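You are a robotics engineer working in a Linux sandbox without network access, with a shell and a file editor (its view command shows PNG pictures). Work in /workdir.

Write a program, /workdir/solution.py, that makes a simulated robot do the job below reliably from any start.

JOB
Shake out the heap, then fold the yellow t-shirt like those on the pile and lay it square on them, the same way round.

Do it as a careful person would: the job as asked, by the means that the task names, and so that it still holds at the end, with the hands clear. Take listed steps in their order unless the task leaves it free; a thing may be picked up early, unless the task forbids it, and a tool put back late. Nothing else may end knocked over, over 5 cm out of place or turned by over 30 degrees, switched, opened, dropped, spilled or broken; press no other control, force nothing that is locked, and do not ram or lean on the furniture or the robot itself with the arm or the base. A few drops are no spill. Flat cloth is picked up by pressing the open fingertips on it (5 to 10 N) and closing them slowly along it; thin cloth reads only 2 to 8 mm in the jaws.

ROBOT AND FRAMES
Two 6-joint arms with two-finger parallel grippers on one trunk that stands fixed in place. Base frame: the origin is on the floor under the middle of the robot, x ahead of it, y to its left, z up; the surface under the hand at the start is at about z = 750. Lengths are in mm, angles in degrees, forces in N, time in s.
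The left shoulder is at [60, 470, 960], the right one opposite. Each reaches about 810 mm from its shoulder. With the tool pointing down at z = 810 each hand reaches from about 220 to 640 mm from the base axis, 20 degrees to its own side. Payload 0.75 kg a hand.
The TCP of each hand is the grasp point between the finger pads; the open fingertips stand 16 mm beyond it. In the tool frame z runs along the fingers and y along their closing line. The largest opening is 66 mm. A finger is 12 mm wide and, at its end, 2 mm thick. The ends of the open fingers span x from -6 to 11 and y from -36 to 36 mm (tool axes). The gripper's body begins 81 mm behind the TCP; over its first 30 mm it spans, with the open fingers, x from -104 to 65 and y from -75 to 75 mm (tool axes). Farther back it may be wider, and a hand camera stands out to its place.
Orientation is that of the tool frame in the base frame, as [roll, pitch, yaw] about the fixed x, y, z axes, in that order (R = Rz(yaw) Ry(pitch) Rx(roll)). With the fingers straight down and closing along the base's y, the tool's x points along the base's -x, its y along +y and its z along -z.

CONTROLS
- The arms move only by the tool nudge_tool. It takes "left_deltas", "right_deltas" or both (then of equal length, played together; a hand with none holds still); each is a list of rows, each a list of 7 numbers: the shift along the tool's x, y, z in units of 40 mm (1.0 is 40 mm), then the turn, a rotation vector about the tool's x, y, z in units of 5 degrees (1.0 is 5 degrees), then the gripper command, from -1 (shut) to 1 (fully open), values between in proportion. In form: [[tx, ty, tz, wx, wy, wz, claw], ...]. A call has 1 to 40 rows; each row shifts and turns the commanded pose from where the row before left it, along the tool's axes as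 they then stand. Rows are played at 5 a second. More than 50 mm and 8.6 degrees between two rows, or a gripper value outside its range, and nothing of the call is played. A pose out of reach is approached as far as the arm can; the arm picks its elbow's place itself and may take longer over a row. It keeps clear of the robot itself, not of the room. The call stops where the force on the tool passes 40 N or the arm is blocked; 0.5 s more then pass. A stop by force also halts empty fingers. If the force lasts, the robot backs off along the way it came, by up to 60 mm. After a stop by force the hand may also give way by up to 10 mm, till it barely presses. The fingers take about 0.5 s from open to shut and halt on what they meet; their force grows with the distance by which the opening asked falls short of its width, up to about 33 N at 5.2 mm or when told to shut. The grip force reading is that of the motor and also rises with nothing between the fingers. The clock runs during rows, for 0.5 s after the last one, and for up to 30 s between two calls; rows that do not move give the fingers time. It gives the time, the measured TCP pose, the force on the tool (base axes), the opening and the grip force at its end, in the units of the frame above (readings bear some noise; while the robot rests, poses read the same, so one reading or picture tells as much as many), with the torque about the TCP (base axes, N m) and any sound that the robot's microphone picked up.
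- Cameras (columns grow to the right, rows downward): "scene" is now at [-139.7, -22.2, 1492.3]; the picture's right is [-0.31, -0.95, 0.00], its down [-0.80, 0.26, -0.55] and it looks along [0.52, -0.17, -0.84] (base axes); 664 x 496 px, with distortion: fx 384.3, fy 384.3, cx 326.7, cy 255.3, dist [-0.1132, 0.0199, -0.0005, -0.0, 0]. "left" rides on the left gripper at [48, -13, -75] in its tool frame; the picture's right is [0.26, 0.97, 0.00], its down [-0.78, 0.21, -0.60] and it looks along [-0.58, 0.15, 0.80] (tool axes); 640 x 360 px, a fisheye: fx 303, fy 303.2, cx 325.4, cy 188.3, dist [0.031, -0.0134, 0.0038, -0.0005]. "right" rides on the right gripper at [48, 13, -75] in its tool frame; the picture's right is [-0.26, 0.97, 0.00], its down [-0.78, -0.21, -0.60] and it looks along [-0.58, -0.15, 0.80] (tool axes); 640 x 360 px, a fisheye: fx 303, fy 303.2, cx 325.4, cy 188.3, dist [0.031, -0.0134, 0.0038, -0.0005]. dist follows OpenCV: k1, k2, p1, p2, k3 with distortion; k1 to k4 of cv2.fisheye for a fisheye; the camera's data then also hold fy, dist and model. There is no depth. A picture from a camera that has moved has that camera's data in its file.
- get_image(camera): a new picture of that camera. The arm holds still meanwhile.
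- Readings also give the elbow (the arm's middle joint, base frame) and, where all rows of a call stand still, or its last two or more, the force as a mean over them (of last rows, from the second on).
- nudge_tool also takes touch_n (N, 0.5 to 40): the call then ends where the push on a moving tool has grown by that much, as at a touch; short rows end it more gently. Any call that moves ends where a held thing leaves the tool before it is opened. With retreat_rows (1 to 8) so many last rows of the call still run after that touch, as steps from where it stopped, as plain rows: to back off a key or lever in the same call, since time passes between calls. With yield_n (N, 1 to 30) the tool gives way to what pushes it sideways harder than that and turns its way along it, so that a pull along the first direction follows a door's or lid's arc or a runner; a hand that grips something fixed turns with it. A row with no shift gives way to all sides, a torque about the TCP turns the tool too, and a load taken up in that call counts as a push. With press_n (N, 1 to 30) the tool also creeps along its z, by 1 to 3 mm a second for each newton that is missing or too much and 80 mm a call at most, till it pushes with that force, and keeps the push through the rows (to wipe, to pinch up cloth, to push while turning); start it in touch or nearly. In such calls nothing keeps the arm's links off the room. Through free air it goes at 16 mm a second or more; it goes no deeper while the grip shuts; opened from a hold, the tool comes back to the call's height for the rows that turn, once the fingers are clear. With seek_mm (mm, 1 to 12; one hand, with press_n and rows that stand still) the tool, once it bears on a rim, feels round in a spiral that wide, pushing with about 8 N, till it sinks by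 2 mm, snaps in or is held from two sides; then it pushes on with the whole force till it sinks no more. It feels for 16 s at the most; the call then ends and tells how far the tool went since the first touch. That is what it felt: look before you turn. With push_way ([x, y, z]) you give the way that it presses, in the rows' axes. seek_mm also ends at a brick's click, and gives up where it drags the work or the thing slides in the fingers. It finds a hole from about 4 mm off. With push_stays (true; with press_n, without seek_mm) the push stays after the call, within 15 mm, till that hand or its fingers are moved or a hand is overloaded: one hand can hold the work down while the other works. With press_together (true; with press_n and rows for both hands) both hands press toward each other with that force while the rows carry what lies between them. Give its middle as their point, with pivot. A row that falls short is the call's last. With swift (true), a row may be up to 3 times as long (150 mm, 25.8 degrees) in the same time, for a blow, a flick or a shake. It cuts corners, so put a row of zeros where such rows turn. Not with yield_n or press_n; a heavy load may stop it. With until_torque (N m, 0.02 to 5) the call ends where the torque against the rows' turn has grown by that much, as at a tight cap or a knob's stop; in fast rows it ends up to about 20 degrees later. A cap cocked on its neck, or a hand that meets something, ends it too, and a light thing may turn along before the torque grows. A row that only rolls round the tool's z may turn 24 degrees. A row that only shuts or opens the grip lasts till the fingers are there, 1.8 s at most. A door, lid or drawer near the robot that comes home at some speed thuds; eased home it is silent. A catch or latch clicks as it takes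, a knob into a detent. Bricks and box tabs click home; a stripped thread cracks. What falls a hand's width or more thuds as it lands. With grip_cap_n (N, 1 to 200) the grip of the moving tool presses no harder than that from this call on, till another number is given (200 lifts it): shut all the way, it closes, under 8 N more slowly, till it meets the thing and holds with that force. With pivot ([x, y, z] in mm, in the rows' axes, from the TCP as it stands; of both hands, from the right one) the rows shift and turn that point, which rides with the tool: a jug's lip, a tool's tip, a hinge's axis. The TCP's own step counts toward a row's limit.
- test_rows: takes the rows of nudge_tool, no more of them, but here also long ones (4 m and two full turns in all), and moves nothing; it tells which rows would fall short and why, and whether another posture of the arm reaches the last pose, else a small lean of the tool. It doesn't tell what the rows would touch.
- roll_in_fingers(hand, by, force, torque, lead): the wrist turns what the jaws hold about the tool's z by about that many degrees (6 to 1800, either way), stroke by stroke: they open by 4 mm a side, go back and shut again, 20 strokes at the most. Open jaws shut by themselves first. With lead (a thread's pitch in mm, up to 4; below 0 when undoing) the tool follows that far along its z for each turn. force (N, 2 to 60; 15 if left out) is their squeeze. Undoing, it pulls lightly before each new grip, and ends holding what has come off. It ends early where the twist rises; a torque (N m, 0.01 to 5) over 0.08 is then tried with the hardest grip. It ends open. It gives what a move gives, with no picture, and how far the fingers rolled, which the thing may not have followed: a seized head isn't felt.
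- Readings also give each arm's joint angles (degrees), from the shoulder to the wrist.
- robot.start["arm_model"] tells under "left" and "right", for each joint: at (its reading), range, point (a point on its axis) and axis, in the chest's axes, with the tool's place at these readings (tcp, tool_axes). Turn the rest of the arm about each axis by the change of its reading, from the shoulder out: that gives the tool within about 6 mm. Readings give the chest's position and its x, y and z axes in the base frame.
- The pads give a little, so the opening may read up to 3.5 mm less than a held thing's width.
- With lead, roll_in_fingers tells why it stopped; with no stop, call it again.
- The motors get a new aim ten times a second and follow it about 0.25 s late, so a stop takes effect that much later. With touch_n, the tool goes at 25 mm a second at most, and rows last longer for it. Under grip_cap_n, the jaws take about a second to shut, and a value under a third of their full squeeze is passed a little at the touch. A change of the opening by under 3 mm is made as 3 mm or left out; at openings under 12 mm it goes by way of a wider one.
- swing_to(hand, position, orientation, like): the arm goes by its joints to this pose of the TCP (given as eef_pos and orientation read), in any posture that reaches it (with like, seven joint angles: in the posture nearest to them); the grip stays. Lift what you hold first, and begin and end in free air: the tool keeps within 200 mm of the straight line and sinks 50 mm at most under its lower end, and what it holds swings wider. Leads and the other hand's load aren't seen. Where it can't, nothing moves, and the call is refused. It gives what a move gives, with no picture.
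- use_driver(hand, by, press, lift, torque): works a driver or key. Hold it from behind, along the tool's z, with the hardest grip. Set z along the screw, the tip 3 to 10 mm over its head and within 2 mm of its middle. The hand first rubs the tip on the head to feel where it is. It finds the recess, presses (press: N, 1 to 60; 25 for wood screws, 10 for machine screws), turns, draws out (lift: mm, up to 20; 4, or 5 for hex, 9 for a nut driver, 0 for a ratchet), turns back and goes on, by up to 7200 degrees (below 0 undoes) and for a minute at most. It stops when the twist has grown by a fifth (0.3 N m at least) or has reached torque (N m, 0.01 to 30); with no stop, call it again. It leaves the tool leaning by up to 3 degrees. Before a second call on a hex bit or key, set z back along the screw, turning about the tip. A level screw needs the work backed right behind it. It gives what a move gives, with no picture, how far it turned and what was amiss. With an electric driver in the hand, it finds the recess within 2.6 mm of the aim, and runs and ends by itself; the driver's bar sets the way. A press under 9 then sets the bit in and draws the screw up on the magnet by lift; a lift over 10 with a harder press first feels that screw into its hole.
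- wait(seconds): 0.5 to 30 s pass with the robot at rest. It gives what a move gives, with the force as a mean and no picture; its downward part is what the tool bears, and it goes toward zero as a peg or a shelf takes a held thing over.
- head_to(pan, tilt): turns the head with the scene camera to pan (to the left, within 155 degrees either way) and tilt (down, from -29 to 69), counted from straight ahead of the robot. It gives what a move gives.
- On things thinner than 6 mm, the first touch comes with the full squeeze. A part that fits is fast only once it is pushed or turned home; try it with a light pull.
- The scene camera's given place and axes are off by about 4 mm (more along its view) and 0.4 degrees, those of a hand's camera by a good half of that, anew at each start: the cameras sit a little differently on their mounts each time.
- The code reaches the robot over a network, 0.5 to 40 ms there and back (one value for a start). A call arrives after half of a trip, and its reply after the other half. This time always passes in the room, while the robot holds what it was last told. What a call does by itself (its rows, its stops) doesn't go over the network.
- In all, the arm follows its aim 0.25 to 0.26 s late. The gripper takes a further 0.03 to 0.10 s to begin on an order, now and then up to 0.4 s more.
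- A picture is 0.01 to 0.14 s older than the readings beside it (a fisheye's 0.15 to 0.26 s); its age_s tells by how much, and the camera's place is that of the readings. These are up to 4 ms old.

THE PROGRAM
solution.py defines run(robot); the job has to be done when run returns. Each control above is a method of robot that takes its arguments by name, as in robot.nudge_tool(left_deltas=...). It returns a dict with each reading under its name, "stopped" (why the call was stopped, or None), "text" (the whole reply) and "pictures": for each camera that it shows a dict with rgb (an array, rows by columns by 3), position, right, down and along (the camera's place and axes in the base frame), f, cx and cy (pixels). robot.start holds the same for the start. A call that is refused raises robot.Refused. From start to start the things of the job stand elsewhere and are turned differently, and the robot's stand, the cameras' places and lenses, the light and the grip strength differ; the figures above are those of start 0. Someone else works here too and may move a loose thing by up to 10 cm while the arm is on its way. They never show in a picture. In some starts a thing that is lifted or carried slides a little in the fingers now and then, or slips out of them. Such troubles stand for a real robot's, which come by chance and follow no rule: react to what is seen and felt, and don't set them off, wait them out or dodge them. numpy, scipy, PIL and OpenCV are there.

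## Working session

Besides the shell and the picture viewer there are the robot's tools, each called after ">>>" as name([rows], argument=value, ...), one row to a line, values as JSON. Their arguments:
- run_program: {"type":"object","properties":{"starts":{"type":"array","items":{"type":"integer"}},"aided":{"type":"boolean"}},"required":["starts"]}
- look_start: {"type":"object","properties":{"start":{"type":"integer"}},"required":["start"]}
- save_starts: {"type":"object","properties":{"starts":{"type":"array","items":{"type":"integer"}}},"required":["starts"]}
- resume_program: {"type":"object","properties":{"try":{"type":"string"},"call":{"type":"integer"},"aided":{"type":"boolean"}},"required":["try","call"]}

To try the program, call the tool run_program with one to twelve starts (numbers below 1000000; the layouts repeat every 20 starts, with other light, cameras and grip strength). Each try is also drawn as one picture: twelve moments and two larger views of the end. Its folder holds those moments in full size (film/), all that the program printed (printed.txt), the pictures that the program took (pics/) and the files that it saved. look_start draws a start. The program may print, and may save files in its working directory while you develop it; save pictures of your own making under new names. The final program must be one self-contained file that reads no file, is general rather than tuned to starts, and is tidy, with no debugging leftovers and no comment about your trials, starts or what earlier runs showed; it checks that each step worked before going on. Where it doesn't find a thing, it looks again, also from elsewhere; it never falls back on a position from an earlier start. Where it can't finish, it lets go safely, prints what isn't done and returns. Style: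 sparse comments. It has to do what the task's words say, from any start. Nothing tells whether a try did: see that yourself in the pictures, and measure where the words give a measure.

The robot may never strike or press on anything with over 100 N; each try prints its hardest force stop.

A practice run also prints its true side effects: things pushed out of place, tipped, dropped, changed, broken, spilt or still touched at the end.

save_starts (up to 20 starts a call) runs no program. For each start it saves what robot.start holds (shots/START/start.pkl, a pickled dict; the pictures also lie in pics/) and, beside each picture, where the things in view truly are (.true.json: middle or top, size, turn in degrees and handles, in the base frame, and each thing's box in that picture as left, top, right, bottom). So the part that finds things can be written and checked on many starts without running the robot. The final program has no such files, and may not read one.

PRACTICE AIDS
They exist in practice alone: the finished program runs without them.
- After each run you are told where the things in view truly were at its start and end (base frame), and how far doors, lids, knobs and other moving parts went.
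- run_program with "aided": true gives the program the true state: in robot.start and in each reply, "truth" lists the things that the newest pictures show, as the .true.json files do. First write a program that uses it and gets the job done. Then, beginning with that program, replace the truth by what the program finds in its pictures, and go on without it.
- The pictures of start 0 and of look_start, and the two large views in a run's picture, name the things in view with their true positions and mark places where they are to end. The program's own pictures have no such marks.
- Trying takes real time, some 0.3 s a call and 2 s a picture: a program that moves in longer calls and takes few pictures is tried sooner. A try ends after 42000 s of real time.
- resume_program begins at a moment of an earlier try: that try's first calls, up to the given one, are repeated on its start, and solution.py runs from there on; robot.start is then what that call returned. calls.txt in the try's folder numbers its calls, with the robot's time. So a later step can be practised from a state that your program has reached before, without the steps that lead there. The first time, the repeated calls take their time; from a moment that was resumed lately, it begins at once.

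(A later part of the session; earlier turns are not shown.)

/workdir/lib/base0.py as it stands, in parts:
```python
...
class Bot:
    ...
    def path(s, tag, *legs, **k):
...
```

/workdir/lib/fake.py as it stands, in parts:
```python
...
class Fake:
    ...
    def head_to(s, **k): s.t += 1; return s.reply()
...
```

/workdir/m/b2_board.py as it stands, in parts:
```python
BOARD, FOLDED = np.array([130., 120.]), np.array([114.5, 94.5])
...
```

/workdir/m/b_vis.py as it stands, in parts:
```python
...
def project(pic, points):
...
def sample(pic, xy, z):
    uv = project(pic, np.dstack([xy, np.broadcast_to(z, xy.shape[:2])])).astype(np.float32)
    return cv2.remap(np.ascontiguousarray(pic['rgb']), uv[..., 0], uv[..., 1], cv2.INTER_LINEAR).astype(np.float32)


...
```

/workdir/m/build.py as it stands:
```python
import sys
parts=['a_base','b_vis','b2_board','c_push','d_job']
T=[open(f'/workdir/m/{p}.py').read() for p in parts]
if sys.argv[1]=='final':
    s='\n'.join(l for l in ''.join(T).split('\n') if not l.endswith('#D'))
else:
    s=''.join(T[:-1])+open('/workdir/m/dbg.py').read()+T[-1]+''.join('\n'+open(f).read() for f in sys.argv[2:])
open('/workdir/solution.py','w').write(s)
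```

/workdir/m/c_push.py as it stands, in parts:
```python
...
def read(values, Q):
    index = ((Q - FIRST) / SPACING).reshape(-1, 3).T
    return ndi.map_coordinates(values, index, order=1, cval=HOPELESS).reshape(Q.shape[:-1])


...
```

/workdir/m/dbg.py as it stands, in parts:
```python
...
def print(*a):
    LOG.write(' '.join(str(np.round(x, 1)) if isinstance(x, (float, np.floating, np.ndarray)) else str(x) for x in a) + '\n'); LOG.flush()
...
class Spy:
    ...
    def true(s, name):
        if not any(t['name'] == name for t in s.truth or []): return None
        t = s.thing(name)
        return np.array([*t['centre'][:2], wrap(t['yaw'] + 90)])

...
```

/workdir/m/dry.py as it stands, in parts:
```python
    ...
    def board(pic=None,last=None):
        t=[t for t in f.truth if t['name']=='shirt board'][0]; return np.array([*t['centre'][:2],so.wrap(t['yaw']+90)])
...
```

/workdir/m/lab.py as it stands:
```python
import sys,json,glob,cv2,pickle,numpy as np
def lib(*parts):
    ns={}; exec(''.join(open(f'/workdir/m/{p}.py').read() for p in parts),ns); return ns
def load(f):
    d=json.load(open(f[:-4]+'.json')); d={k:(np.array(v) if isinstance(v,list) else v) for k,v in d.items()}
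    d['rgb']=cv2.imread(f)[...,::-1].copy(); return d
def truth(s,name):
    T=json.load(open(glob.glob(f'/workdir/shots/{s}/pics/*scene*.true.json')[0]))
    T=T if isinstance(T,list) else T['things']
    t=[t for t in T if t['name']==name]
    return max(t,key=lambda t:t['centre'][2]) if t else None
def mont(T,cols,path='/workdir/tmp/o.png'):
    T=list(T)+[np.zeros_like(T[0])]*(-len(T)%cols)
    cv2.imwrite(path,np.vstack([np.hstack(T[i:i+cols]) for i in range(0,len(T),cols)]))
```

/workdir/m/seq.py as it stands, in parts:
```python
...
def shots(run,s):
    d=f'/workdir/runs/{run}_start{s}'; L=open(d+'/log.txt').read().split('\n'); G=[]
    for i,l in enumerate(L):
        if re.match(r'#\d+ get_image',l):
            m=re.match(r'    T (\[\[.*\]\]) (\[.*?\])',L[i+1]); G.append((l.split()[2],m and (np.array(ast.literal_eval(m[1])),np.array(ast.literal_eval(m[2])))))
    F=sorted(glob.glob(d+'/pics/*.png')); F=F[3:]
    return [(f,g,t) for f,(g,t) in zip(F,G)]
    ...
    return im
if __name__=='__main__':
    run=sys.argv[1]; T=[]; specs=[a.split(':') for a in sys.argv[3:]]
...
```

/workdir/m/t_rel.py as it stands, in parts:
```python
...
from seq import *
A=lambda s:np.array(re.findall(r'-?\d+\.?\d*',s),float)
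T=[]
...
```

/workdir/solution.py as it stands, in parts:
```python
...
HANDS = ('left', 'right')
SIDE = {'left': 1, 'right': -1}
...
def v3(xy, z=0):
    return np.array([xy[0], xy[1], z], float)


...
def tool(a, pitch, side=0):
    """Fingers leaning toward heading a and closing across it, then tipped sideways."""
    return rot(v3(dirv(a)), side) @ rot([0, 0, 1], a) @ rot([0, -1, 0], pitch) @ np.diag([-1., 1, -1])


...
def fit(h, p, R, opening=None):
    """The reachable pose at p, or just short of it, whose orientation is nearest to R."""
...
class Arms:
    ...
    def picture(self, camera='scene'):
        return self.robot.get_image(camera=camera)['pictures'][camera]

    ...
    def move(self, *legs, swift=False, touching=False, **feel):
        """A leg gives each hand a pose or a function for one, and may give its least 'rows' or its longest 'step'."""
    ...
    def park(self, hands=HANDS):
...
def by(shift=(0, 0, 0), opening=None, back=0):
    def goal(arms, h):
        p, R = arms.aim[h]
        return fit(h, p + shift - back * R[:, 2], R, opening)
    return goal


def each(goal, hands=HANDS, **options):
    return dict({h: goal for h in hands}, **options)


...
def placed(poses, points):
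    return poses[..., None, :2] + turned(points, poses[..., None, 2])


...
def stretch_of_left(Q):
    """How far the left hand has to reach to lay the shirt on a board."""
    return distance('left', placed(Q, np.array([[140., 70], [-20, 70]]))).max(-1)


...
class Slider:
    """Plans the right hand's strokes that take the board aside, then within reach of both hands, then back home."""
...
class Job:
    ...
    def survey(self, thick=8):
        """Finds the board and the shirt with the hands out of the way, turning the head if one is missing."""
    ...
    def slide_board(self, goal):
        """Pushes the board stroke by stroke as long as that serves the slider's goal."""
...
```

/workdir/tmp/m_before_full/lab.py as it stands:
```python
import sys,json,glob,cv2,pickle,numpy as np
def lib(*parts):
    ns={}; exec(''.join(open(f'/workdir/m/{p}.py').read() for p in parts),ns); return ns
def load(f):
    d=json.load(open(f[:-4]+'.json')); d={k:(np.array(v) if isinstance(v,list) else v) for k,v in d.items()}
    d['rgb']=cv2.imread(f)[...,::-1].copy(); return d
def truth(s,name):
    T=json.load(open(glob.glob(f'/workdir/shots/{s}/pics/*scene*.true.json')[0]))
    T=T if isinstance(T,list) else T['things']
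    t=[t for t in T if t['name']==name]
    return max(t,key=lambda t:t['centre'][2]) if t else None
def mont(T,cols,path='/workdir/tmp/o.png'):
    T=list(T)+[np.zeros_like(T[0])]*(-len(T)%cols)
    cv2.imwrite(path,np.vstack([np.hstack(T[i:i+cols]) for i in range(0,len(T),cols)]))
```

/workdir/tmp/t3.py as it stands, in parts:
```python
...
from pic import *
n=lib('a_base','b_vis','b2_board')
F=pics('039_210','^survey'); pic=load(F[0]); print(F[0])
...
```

View /workdir/tmp/o.png

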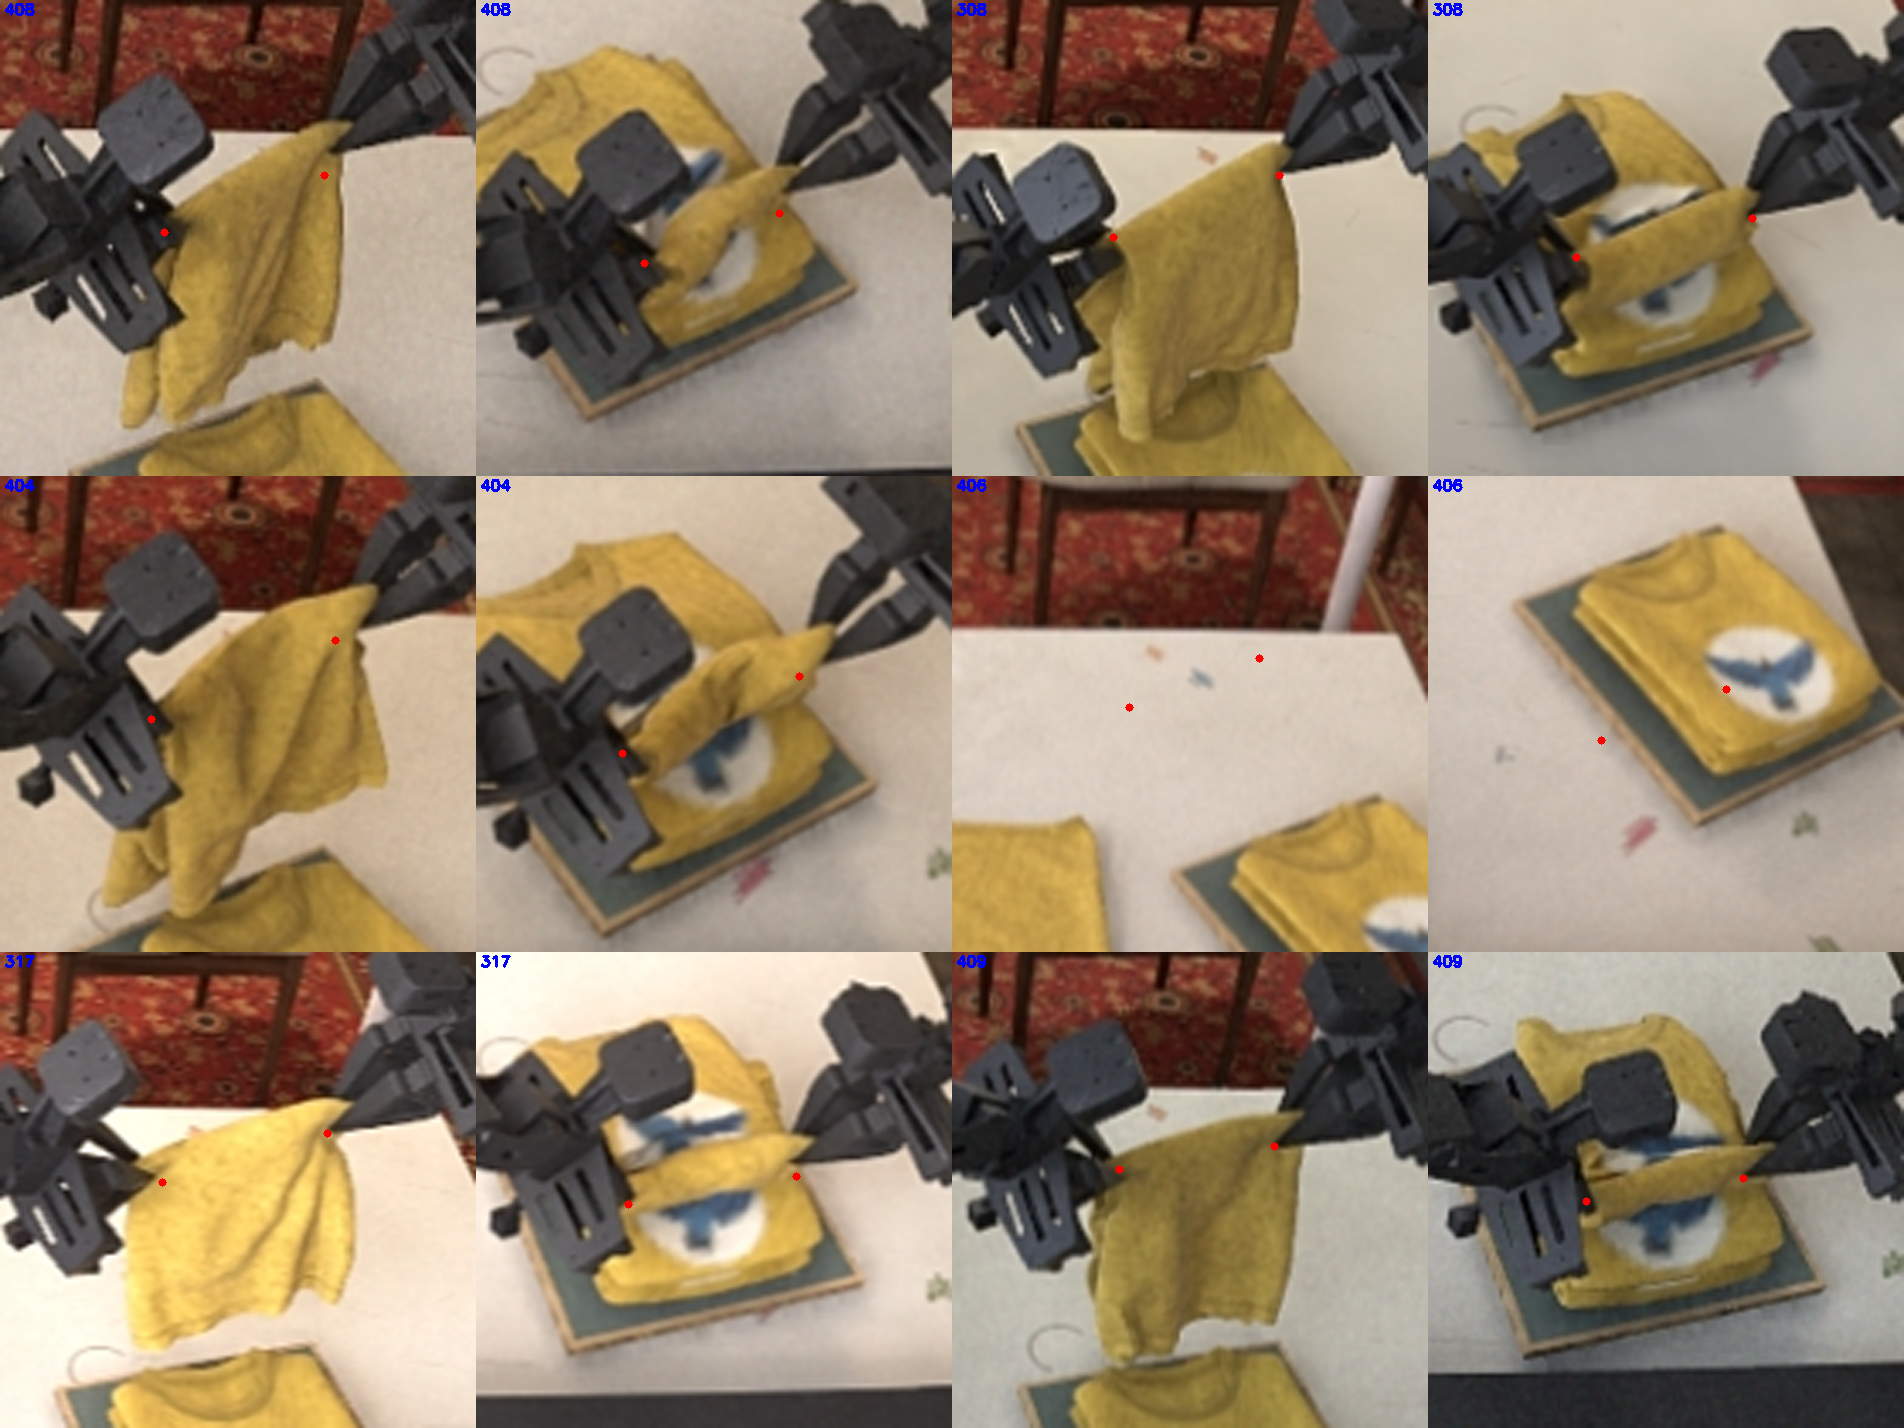

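```bash
cd /workdir; cp solution.py m/final_045.py; cat > m/x13.py <<'E'
def run(robot):
    robot = Spy(robot); job = Job(robot); arms = job.arms
    robot.head_to(pan=0, tilt=50); arms.park()
    job.survey(24)
    job.slide_board(Slider.near)
    print('BOARD', job.board, robot.true('shirt board'), robot.true('folded t-shirt'), stretch_of_left(job.board))
    def at(u, back, z, rise, side):
        leg = {'step': 36}
        for h in HANDS:
            p = placed(job.board, np.array([[u - back * 210, 67 * SIDE[h]]]))[0]
            leg[h] = fit(h, v3(p, z + rise * 210), tool(job.board[2] - SIDE[h] * 90, 35 + 7 * SIDE[h], SIDE[h] * side), 0)
        return leg
    try:
        arms.move({h: fit(h, (365, 62 * SIDE[h], 1040), tool(-SIDE[h] * 90, 35 + 7 * SIDE[h]), 0) for h in HANDS})
        arms.move(at(126, 0, 825, 1, 18), at(134, 0, 770, 1, 18))
        for f in (.25, .5, .75):
            arms.move(at(134 + 11 * f, f, 740 + 84 * f, 1 - f, 18 - 12 * f))
            print('POSE', f)
            for c in ('left', 'right', 'scene'): arms.picture(c)
        arms.move(each(by((0, 0, 90))))
    except Trouble as t:
        print('Not done', t)
    arms.park()
E
python3 m/build.py dev m/x13.py
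```

```text
(no output)
```

>>> run_program(starts=[400,402,403,404,405,406,407,408,409,412,308,317], aided=true)

```text
start 400: the program ran to its end; ended at 27 s after 26 calls; force stops 0; side effects: pile board was pushed out of place; picture: runs/046_start400/film.png
truly, at the start (base frame, mm): t-shirt middle [338.0, -33.0, 780.0], its own corners (two of the hem, then the upper outer ends) [[312.0, -38.0, 762.0], [333.0, -50.0, 751.0], [383.0, -129.0, 751.0], [327.0, 71.0, 766.0]], the middle of its top edge [391.0, -21.0, 752.0], 22% lying open; folded t-shirt middle [400.0, -419.0, 793.0], turned -99.0 degrees; folded t-shirt middle [401.0, -425.0, 772.0], turned -100.0 degrees; shirt board middle [400.0, -417.0, 756.0], turned -100.0 degrees
truly, at the end (base frame, mm): t-shirt middle [338.0, -33.0, 780.0], its own corners (two of the hem, then the upper outer ends) [[312.0, -38.0, 762.0], [333.0, -50.0, 751.0], [383.0, -129.0, 751.0], [327.0, 71.0, 766.0]], the middle of its top edge [391.0, -21.0, 752.0], 22% lying open; folded t-shirt middle [394.0, -273.0, 793.0], turned -74.0 degrees; folded t-shirt middle [396.0, -268.0, 772.0], turned -75.0 degrees; shirt board middle [393.0, -271.0, 756.0], turned -74.0 degrees

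start 402: the program ran to its end; ended at 56 s after 44 calls; force stops 0; side effects: pile board was pushed out of place; picture: runs/046_start402/film.png
truly, at the start (base frame, mm): t-shirt middle [489.0, 43.0, 780.0], its own corners (two of the hem, then the upper outer ends) [[464.0, 37.0, 762.0], [485.0, 25.0, 751.0], [540.0, -51.0, 751.0], [473.0, 146.0, 766.0]], the middle of its top edge [543.0, 57.0, 752.0], 22% lying open; folded t-shirt middle [426.0, -332.0, 793.0], turned -120.0 degrees; folded t-shirt middle [426.0, -328.0, 772.0], turned -122.0 degrees; shirt board middle [427.0, -331.0, 756.0], turned -121.0 degrees
truly, at the end (base frame, mm): t-shirt middle [489.0, 43.0, 780.0], its own corners (two of the hem, then the upper outer ends) [[464.0, 37.0, 762.0], [485.0, 25.0, 751.0], [540.0, -51.0, 751.0], [473.0, 146.0, 766.0]], the middle of its top edge [543.0, 57.0, 752.0], 22% lying open; folded t-shirt middle [397.0, -274.0, 793.0], turned -67.0 degrees; folded t-shirt middle [398.0, -274.0, 772.0], turned -69.0 degrees; shirt board middle [396.0, -273.0, 756.0], turned -68.0 degrees

start 403: the program ran to its end; ended at 26 s after 25 calls; force stops 0; side effects: pile board was pushed out of place; picture: runs/046_start403/film.png
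truly, at the start (base frame, mm): t-shirt middle [410.0, -9.0, 780.0], its own corners (two of the hem, then the upper outer ends) [[392.0, -28.0, 762.0], [416.0, -27.0, 751.0], [502.0, -63.0, 751.0], [343.0, 70.0, 766.0]], the middle of its top edge [448.0, 30.0, 752.0], 21% lying open; folded t-shirt middle [419.0, -435.0, 793.0], turned -60.0 degrees; folded t-shirt middle [419.0, -437.0, 772.0], turned -62.0 degrees; shirt board middle [418.0, -434.0, 756.0], turned -61.0 degrees
truly, at the end (base frame, mm): t-shirt middle [410.0, -9.0, 780.0], its own corners (two of the hem, then the upper outer ends) [[392.0, -28.0, 762.0], [416.0, -27.0, 751.0], [502.0, -63.0, 751.0], [343.0, 70.0, 766.0]], the middle of its top edge [448.0, 30.0, 752.0], 21% lying open; folded t-shirt middle [364.0, -249.0, 793.0], turned -84.0 degrees; folded t-shirt middle [368.0, -244.0, 772.0], turned -86.0 degrees; shirt board middle [364.0, -247.0, 756.0], turned -85.0 degrees

start 404: the program ran to its end; ended at 26 s after 26 calls; force stops 0; side effects: pile board was pushed out of place; picture: runs/046_start404/film.png
truly, at the start (base frame, mm): t-shirt middle [422.0, 59.0, 780.0], its own corners (two of the hem, then the upper outer ends) [[399.0, 47.0, 762.0], [423.0, 40.0, 751.0], [493.0, -21.0, 751.0], [383.0, 155.0, 766.0]], the middle of its top edge [471.0, 85.0, 752.0], 22% lying open; folded t-shirt middle [456.0, -353.0, 793.0], turned -64.0 degrees; folded t-shirt middle [456.0, -356.0, 772.0], turned -65.0 degrees; shirt board middle [455.0, -352.0, 756.0], turned -65.0 degrees
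truly, at the end (base frame, mm): t-shirt middle [422.0, 59.0, 780.0], its own corners (two of the hem, then the upper outer ends) [[399.0, 47.0, 762.0], [423.0, 40.0, 751.0], [493.0, -21.0, 751.0], [383.0, 155.0, 766.0]], the middle of its top edge [471.0, 85.0, 752.0], 22% lying open; folded t-shirt middle [417.0, -272.0, 793.0], turned -62.0 degrees; folded t-shirt middle [417.0, -275.0, 772.0], turned -63.0 degrees; shirt board middle [415.0, -271.0, 756.0], turned -63.0 degrees

start 405: the program ran to its end; ended at 37 s after 32 calls; force stops 0; side effects: pile board was pushed out of place; picture: runs/046_start405/film.png
truly, at the start (base frame, mm): t-shirt middle [483.0, 81.0, 780.0], its own corners (two of the hem, then the upper outer ends) [[458.0, 71.0, 762.0], [481.0, 63.0, 751.0], [546.0, -4.0, 751.0], [451.0, 180.0, 766.0]], the middle of its top edge [533.0, 103.0, 752.0], 22% lying open; folded t-shirt middle [436.0, -307.0, 793.0], turned -93.0 degrees; folded t-shirt middle [437.0, -309.0, 772.0], turned -94.0 degrees; shirt board middle [435.0, -306.0, 756.0], turned -93.0 degrees
truly, at the end (base frame, mm): t-shirt middle [483.0, 81.0, 780.0], its own corners (two of the hem, then the upper outer ends) [[458.0, 71.0, 762.0], [481.0, 63.0, 751.0], [546.0, -4.0, 751.0], [451.0, 180.0, 766.0]], the middle of its top edge [533.0, 103.0, 752.0], 22% lying open; folded t-shirt middle [415.0, -281.0, 793.0], turned -61.0 degrees; folded t-shirt middle [415.0, -284.0, 772.0], turned -62.0 degrees; shirt board middle [413.0, -280.0, 756.0], turned -61.0 degrees

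start 406: the program ran to its end; ended at 57 s after 44 calls; force stops 0; side effects: pile board was pushed out of place; picture: runs/046_start406/film.png
truly, at the start (base frame, mm): t-shirt middle [400.0, 84.0, 780.0], its own corners (two of the hem, then the upper outer ends) [[378.0, 69.0, 762.0], [402.0, 65.0, 751.0], [479.0, 12.0, 751.0], [351.0, 175.0, 766.0]], the middle of its top edge [445.0, 114.0, 752.0], 22% lying open; folded t-shirt middle [497.0, -312.0, 793.0], turned -116.0 degrees; folded t-shirt middle [496.0, -307.0, 772.0], turned -117.0 degrees; shirt board middle [497.0, -311.0, 756.0], turned -117.0 degrees
truly, at the end (base frame, mm): t-shirt middle [400.0, 84.0, 779.0], its own corners (two of the hem, then the upper outer ends) [[378.0, 69.0, 762.0], [402.0, 65.0, 751.0], [479.0, 12.0, 751.0], [351.0, 175.0, 766.0]], the middle of its top edge [445.0, 114.0, 752.0], 22% lying open; folded t-shirt middle [463.0, -250.0, 793.0], turned -69.0 degrees; folded t-shirt middle [464.0, -248.0, 772.0], turned -70.0 degrees; shirt board middle [462.0, -249.0, 756.0], turned -69.0 degrees

start 407: the program ran to its end; ended at 84 s after 52 calls; force stops 0; side effects: none; picture: runs/046_start407/film.png
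truly, at the start (base frame, mm): t-shirt middle [362.0, -95.0, 780.0], its own corners (two of the hem, then the upper outer ends) [[336.0, -97.0, 762.0], [355.0, -112.0, 751.0], [397.0, -195.0, 751.0], [362.0, 9.0, 766.0]], the middle of its top edge [417.0, -89.0, 752.0], 22% lying open; folded t-shirt middle [371.0, -383.0, 793.0], turned -73.0 degrees; folded t-shirt middle [373.0, -379.0, 772.0], turned -74.0 degrees; shirt board middle [371.0, -382.0, 756.0], turned -74.0 degrees
truly, at the end (base frame, mm): t-shirt middle [362.0, -94.0, 780.0], its own corners (two of the hem, then the upper outer ends) [[336.0, -97.0, 762.0], [355.0, -112.0, 751.0], [397.0, -194.0, 751.0], [362.0, 9.0, 766.0]], the middle of its top edge [417.0, -89.0, 752.0], 22% lying open; folded t-shirt middle [370.0, -353.0, 793.0], turned -78.0 degrees; folded t-shirt middle [372.0, -346.0, 772.0], turned -79.0 degrees; shirt board middle [369.0, -352.0, 756.0], turned -79.0 degrees

start 408: the program ran to its end; ended at 82 s after 54 calls; force stops 0; side effects: pile board was pushed out of place; picture: runs/046_start408/film.png
truly, at the start (base frame, mm): t-shirt middle [401.0, -93.0, 780.0], its own corners (two of the hem, then the upper outer ends) [[374.0, -92.0, 762.0], [392.0, -109.0, 751.0], [423.0, -196.0, 751.0], [413.0, 10.0, 766.0]], the middle of its top edge [455.0, -94.0, 752.0], 22% lying open; folded t-shirt middle [468.0, -338.0, 793.0], turned -93.0 degrees; folded t-shirt middle [469.0, -340.0, 772.0], turned -94.0 degrees; shirt board middle [467.0, -337.0, 756.0], turned -93.0 degrees
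truly, at the end (base frame, mm): t-shirt middle [401.0, -93.0, 780.0], its own corners (two of the hem, then the upper outer ends) [[374.0, -92.0, 762.0], [392.0, -109.0, 751.0], [423.0, -196.0, 751.0], [413.0, 10.0, 766.0]], the middle of its top edge [455.0, -94.0, 752.0], 22% lying open; folded t-shirt middle [460.0, -402.0, 793.0], turned -71.0 degrees; folded t-shirt middle [461.0, -399.0, 772.0], turned -73.0 degrees; shirt board middle [458.0, -400.0, 756.0], turned -72.0 degrees

start 409: the program ran to its end; ended at 37 s after 32 calls; force stops 0; side effects: pile board was pushed out of place; picture: runs/046_start409/film.png
truly, at the start (base frame, mm): t-shirt middle [445.0, -23.0, 780.0], its own corners (two of the hem, then the upper outer ends) [[419.0, -27.0, 762.0], [439.0, -40.0, 751.0], [488.0, -120.0, 751.0], [436.0, 81.0, 766.0]], the middle of its top edge [499.0, -12.0, 752.0], 22% lying open; folded t-shirt middle [382.0, -353.0, 793.0], turned -94.0 degrees; folded t-shirt middle [384.0, -356.0, 772.0], turned -95.0 degrees; shirt board middle [382.0, -352.0, 756.0], turned -94.0 degrees
truly, at the end (base frame, mm): t-shirt middle [445.0, -22.0, 780.0], its own corners (two of the hem, then the upper outer ends) [[419.0, -27.0, 762.0], [439.0, -40.0, 751.0], [488.0, -120.0, 751.0], [436.0, 81.0, 766.0]], the middle of its top edge [499.0, -12.0, 752.0], 22% lying open; folded t-shirt middle [371.0, -282.0, 793.0], turned -74.0 degrees; folded t-shirt middle [373.0, -277.0, 772.0], turned -75.0 degrees; shirt board middle [370.0, -281.0, 756.0], turned -74.0 degrees

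start 412: the program ran to its end; ended at 27 s after 26 calls; force stops 0; side effects: pile board was pushed out of place; picture: runs/046_start412/film.png
truly, at the start (base frame, mm): t-shirt middle [497.0, 61.0, 780.0], its own corners (two of the hem, then the upper outer ends) [[472.0, 55.0, 762.0], [493.0, 43.0, 751.0], [548.0, -33.0, 751.0], [481.0, 164.0, 766.0]], the middle of its top edge [551.0, 75.0, 752.0], 22% lying open; folded t-shirt middle [419.0, -235.0, 793.0], turned -62.0 degrees; folded t-shirt middle [419.0, -237.0, 772.0], turned -63.0 degrees; shirt board middle [418.0, -234.0, 756.0], turned -63.0 degrees
truly, at the end (base frame, mm): t-shirt middle [497.0, 61.0, 780.0], its own corners (two of the hem, then the upper outer ends) [[472.0, 55.0, 762.0], [493.0, 43.0, 751.0], [548.0, -33.0, 751.0], [481.0, 164.0, 766.0]], the middle of its top edge [551.0, 75.0, 752.0], 22% lying open; folded t-shirt middle [450.0, -286.0, 793.0], turned -57.0 degrees; folded t-shirt middle [449.0, -288.0, 772.0], turned -58.0 degrees; shirt board middle [449.0, -285.0, 756.0], turned -57.0 degrees

start 308: the program ran to its end; ended at 83 s after 54 calls; force stops 0; side effects: pile board was pushed out of place; picture: runs/046_start308/film.png
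truly, at the start (base frame, mm): t-shirt middle [401.0, -93.0, 780.0], its own corners (two of the hem, then the upper outer ends) [[374.0, -93.0, 762.0], [392.0, -110.0, 751.0], [423.0, -196.0, 751.0], [413.0, 10.0, 766.0]], the middle of its top edge [455.0, -95.0, 752.0], 22% lying open; folded t-shirt middle [468.0, -339.0, 793.0], turned -93.0 degrees; folded t-shirt middle [469.0, -340.0, 772.0], turned -94.0 degrees; shirt board middle [467.0, -337.0, 756.0], turned -93.0 degrees
truly, at the end (base frame, mm): t-shirt middle [401.0, -93.0, 780.0], its own corners (two of the hem, then the upper outer ends) [[374.0, -93.0, 762.0], [392.0, -110.0, 751.0], [421.0, -195.0, 751.0], [413.0, 10.0, 766.0]], the middle of its top edge [455.0, -95.0, 752.0], 22% lying open; folded t-shirt middle [436.0, -381.0, 793.0], turned -74.0 degrees; folded t-shirt middle [438.0, -376.0, 772.0], turned -75.0 degrees; shirt board middle [435.0, -381.0, 756.0], turned -74.0 degrees

start 317: the program ran to its end; ended at 27 s after 26 calls; force stops 0; side effects: pile board was pushed out of place; picture: runs/046_start317/film.png
truly, at the start (base frame, mm): t-shirt middle [382.0, 61.0, 780.0], its own corners (two of the hem, then the upper outer ends) [[360.0, 46.0, 762.0], [384.0, 42.0, 751.0], [462.0, -10.0, 751.0], [331.0, 151.0, 766.0]], the middle of its top edge [427.0, 92.0, 752.0], 22% lying open; folded t-shirt middle [408.0, -328.0, 793.0], turned -86.0 degrees; folded t-shirt middle [412.0, -325.0, 772.0], turned -88.0 degrees; shirt board middle [407.0, -327.0, 756.0], turned -87.0 degrees
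truly, at the end (base frame, mm): t-shirt middle [382.0, 61.0, 780.0], its own corners (two of the hem, then the upper outer ends) [[360.0, 46.0, 762.0], [384.0, 42.0, 751.0], [462.0, -10.0, 751.0], [331.0, 151.0, 766.0]], the middle of its top edge [427.0, 92.0, 752.0], 22% lying open; folded t-shirt middle [398.0, -258.0, 793.0], turned -76.0 degrees; folded t-shirt middle [400.0, -251.0, 772.0], turned -78.0 degrees; shirt board middle [397.0, -257.0, 756.0], turned -77.0 degrees
```

```bash
cd /workdir; cat > m/reh.py <<'E'
import sys,re; sys.path.insert(0,'/workdir/m')
from lab import *
n=lib('a_base','b_vis','b2_board'); globals().update({k:v for k,v in n.items() if k[0]!='_'})
A=lambda s:np.array(re.findall(r'-?\d+\.?\d*',s),float)
def cases():
    for d in sorted(glob.glob('/workdir/runs/046_start*')):
        L=open(d+'/log.txt').read()
        if 'POSE 0.75' not in L: continue
        b=A(re.search(r'^BOARD(.*)',L,re.M)[1]); F=sorted(glob.glob(d+'/pics/*.png'))[-9:]
        yield d[-3:],b[:3],b[3:6],b[6:9],[[load(f) for f in F[3*k:3*k+3]] for k in range(3)]
def tip_of(pic,h):
    cam=np.array([[.26*SIDE[h],.97,0],[-.78,.21*SIDE[h],-.6],[-.58,.15*SIDE[h],.8]])
    R=Rot.align_vectors([pic['right'],pic['down'],pic['along']],cam)[0].as_matrix()
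    return pic['position']+R@[-48,13*SIDE[h],91]
if __name__=='__main__':
    T=[]
    for s,est,true,pile,P in list(cases())[:4]:
        for h,k in (('left',1),('left',2),('right',1),('right',2)):
            pic=P[k][h=='right']; o=np.ascontiguousarray(pic['rgb'][...,::-1])
            for pose,half,z,c in ((pile,FOLDED,802,(0,0,255)),(true,BOARD,762,(255,0,0))):
                t=np.linspace(-1,1,20); Q=np.concatenate([np.column_stack(np.broadcast_arrays(u*half[0],v*half[1])) for u,v in ((t,1),(t,-1),(1,t),(-1,t))])
                for q in project(pic,np.column_stack([placed(pose,Q),np.full(80,z)])): cv2.circle(o,tuple(q.astype(int).tolist()),2,c,-1)
            cv2.putText(o,s+h,(4,14),0,.5,(255,0,0),2); T.append(cv2.resize(o,None,fx=.78,fy=.78,interpolation=cv2.INTER_AREA))
    mont(T,4)
E
python3 m/reh.py; grep -h "^BOARD" runs/046_*/log.txt
```

```text
BOARD [ 434.  -375.    15.5] [ 435. -381.   16.] [ 436. -381.   16.] 887.7
BOARD [ 401.  -255.    13.5] [ 397. -257.   13.] [ 398. -258.   14.] 775.9
BOARD [ 391. -274.   15.] [ 393. -271.   16.] [ 394. -273.   16.] 781.4
BOARD [ 398.  -282.    22.5] [ 396. -273.   22.] [ 397. -274.   23.] 771.8
BOARD [ 370. -243.    5.] [ 364. -247.    5.] [ 364. -249.    6.] 771.2
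BOARD [ 419.  -277.    27.5] [ 415. -271.   27.] [ 417. -272.   28.] 766.8
BOARD [ 421. -276.   29.] [ 413. -280.   29.] [ 415. -281.   29.] 763.3
BOARD [ 470.  -252.    20.5] [ 462. -249.   21.] [ 463. -250.   21.] 797.4
BOARD [ 367.  -354.    11.5] [ 369. -352.   11.] [ 370. -353.   12.] 845.2
BOARD [ 472. -401.   18.] [ 458. -400.   18.] [ 460. -402.   19.] 923.8
BOARD [ 375. -280.   16.] [ 370. -281.   16.] [ 371. -282.   16.] 774.6
BOARD [ 448.  -281.    32.5] [ 449. -285.   33.] [ 450. -286.   33.] 777.8Traceback (most recent call last):
  File "/workdir/m/reh.py", line 24, in <module>
    mont(T,4)
    ~~~~^^^^^
  File "/workdir/m/lab.py", line 13, in mont
    T=list(T)+[np.zeros_like(T[0])]*(-len(T)%cols)
                             ~^^^
IndexError: list index out of range
```

View /workdir/tmp/o.png

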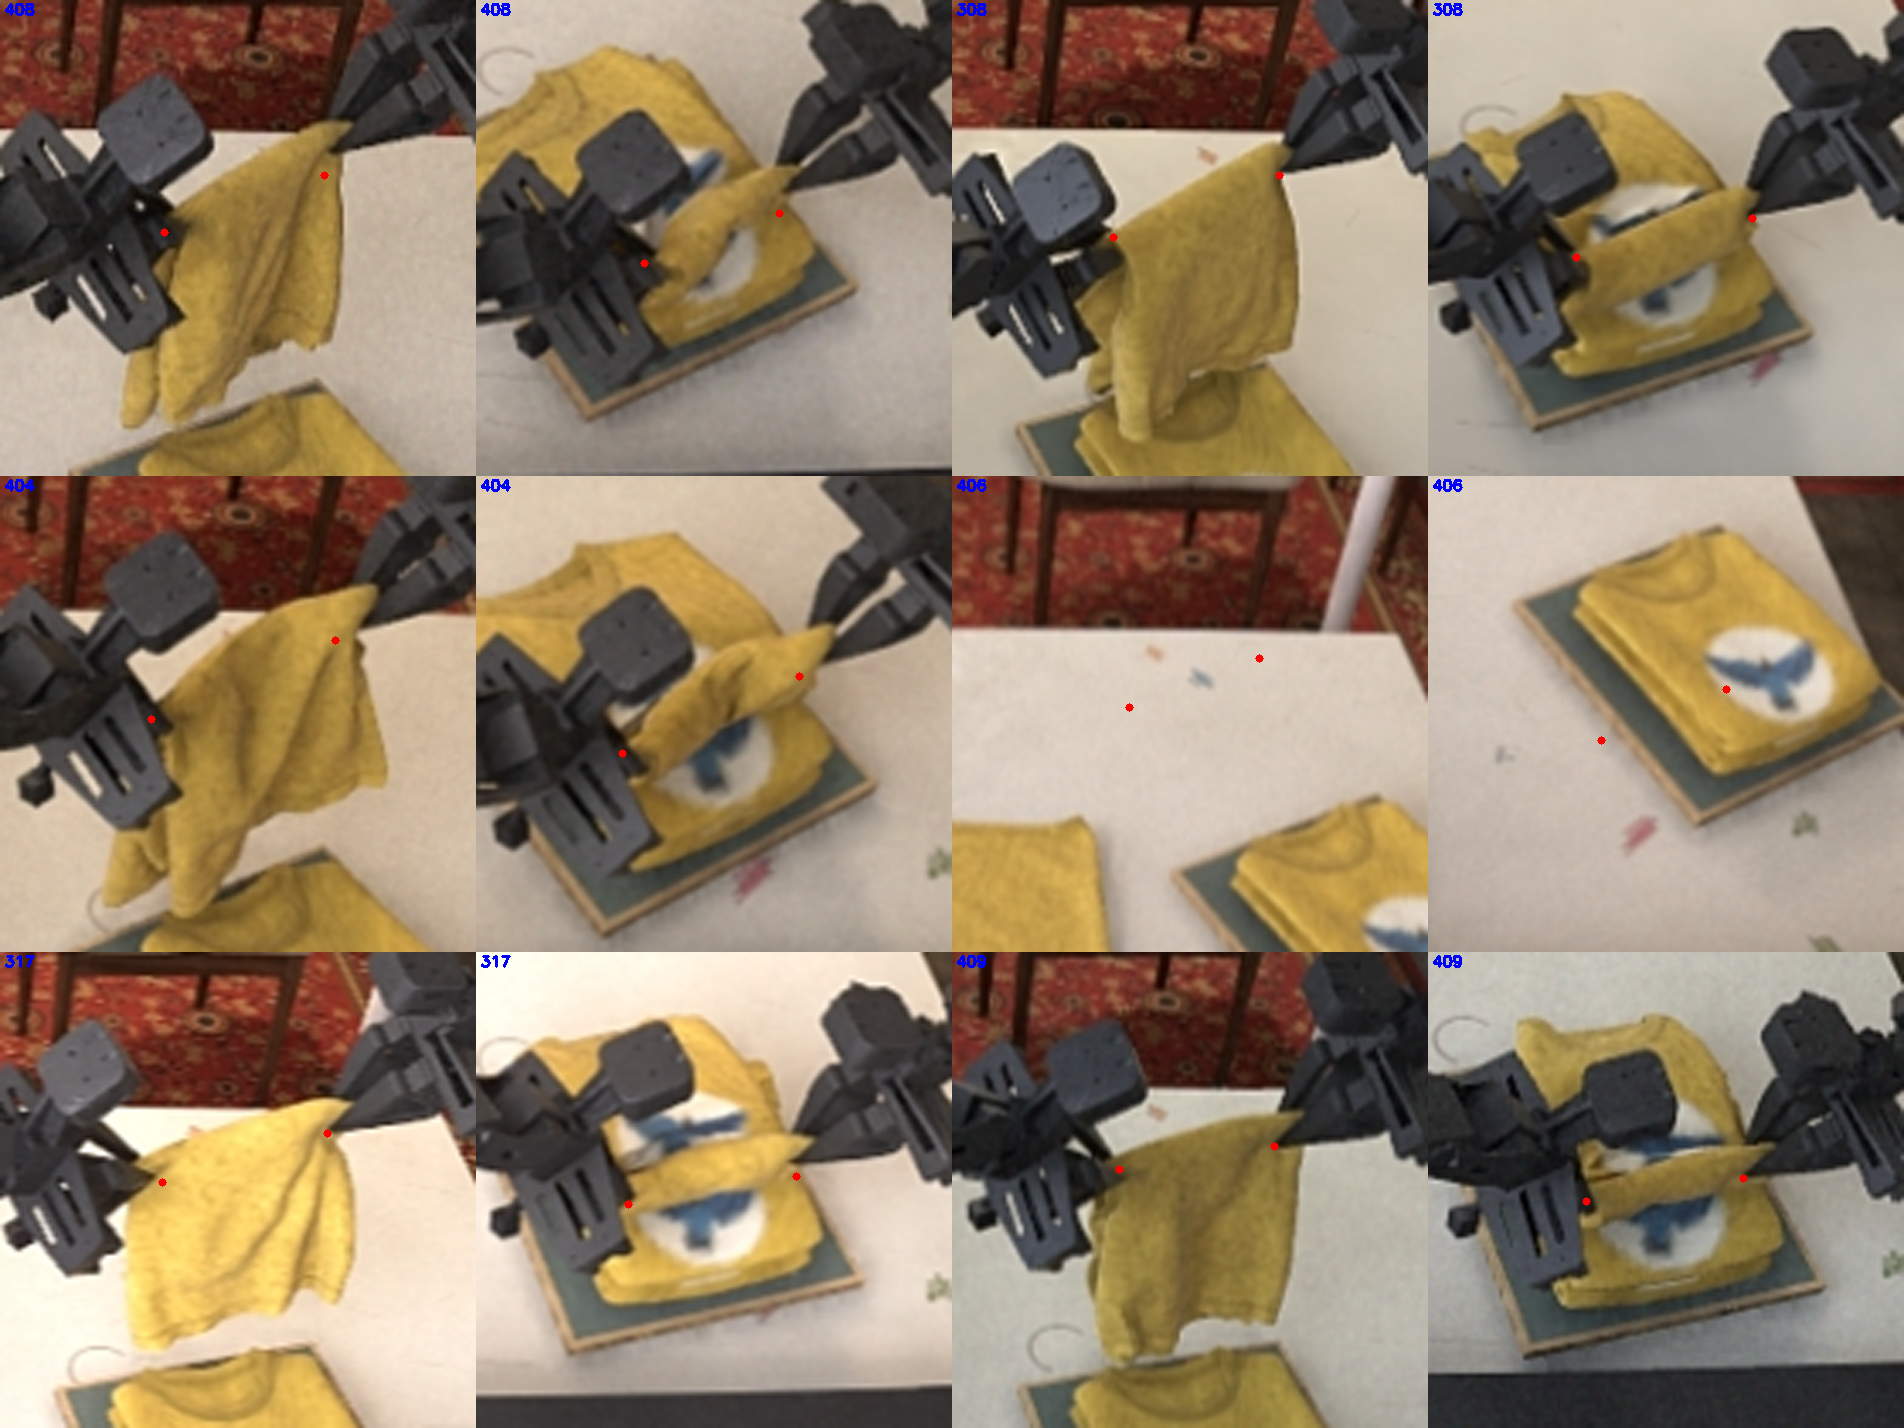

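```bash
cd /workdir; sed -i "s/POSE 0.75/POSE 0.8/" m/reh.py; python3 m/reh.py; grep -c POSE runs/046_*/log.txt | tr '\n' ' '
```

```text
runs/046_start308/log.txt:0 runs/046_start317/log.txt:3 runs/046_start400/log.txt:3 runs/046_start402/log.txt:3 runs/046_start403/log.txt:3 runs/046_start404/log.txt:3 runs/046_start405/log.txt:3 runs/046_start406/log.txt:3 runs/046_start407/log.txt:0 runs/046_start408/log.txt:0 runs/046_start409/log.txt:3 runs/046_start412/log.txt:3 
```

View /workdir/tmp/o.png

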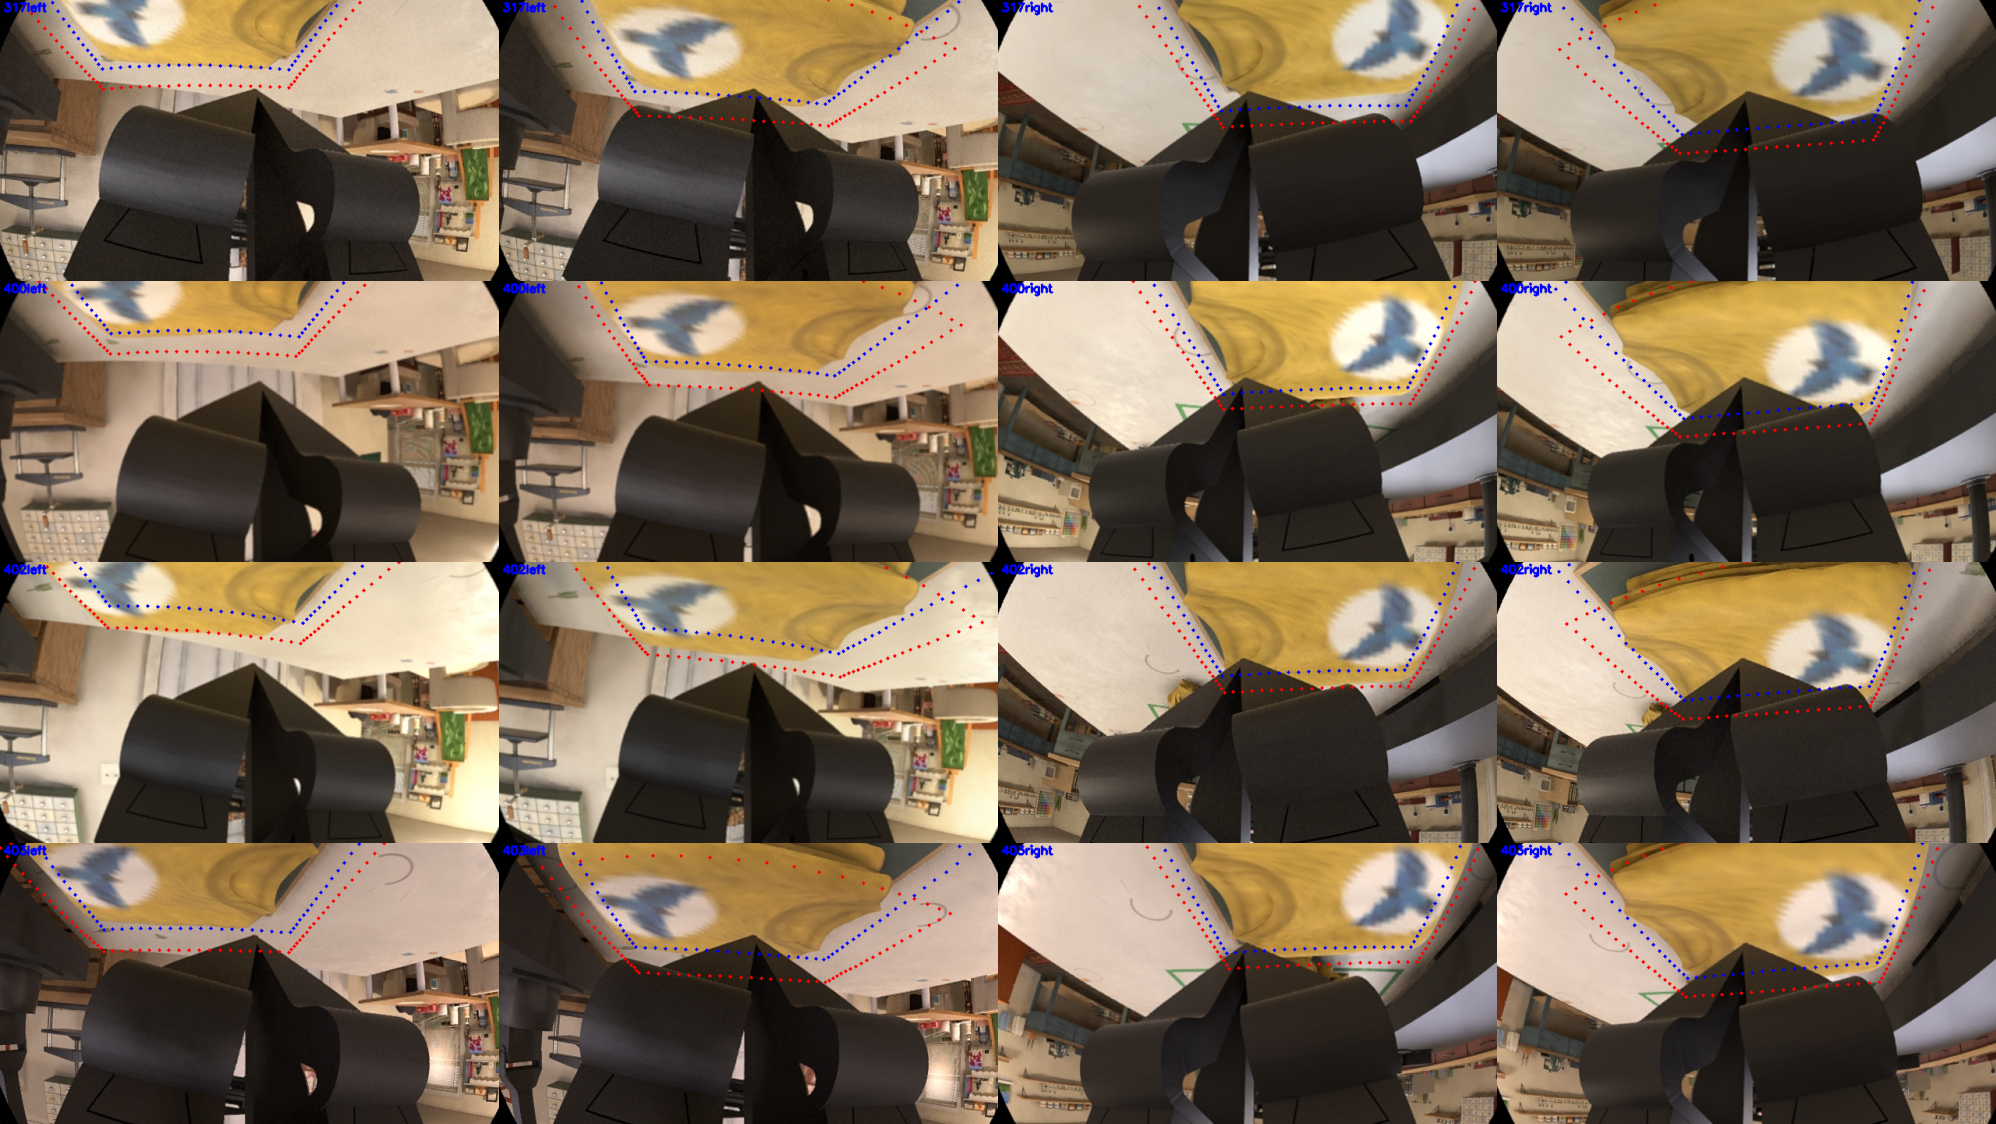

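```bash
cd /workdir; cat > tmp/a.py <<'E'
import sys; sys.path.insert(0,'/workdir/m')
from reh import *
T=[]; K=1.5
U,V=np.meshgrid(np.arange(150,-150,-1/K),np.arange(135,-135,-1/K),indexing='ij'); d=np.dstack([U,V])
C=list(cases())
for s,est,true,pile,P in C[:5]:
    f=sorted(glob.glob(f'/workdir/runs/046_start{s}/pics/*scene.png'))[-4]
    for pic in (load(f),P[2][0],P[2][1]):
        o=sample(pic,placed(pile,d),803)[...,::-1].astype(np.uint8).copy()
        cv2.rectangle(o,(int(K*(135-94.5)),int(K*(150-114.5))),(int(K*(135+94.5)),int(K*(150+114.5))),(255,0,0),1); cv2.putText(o,s,(4,14),0,.5,(255,0,0),2); T.append(o)
mont([T[3*i+j] for j in range(3) for i in range(5)],5)
E
python3 tmp/a.py
```

```text
(no output)
```

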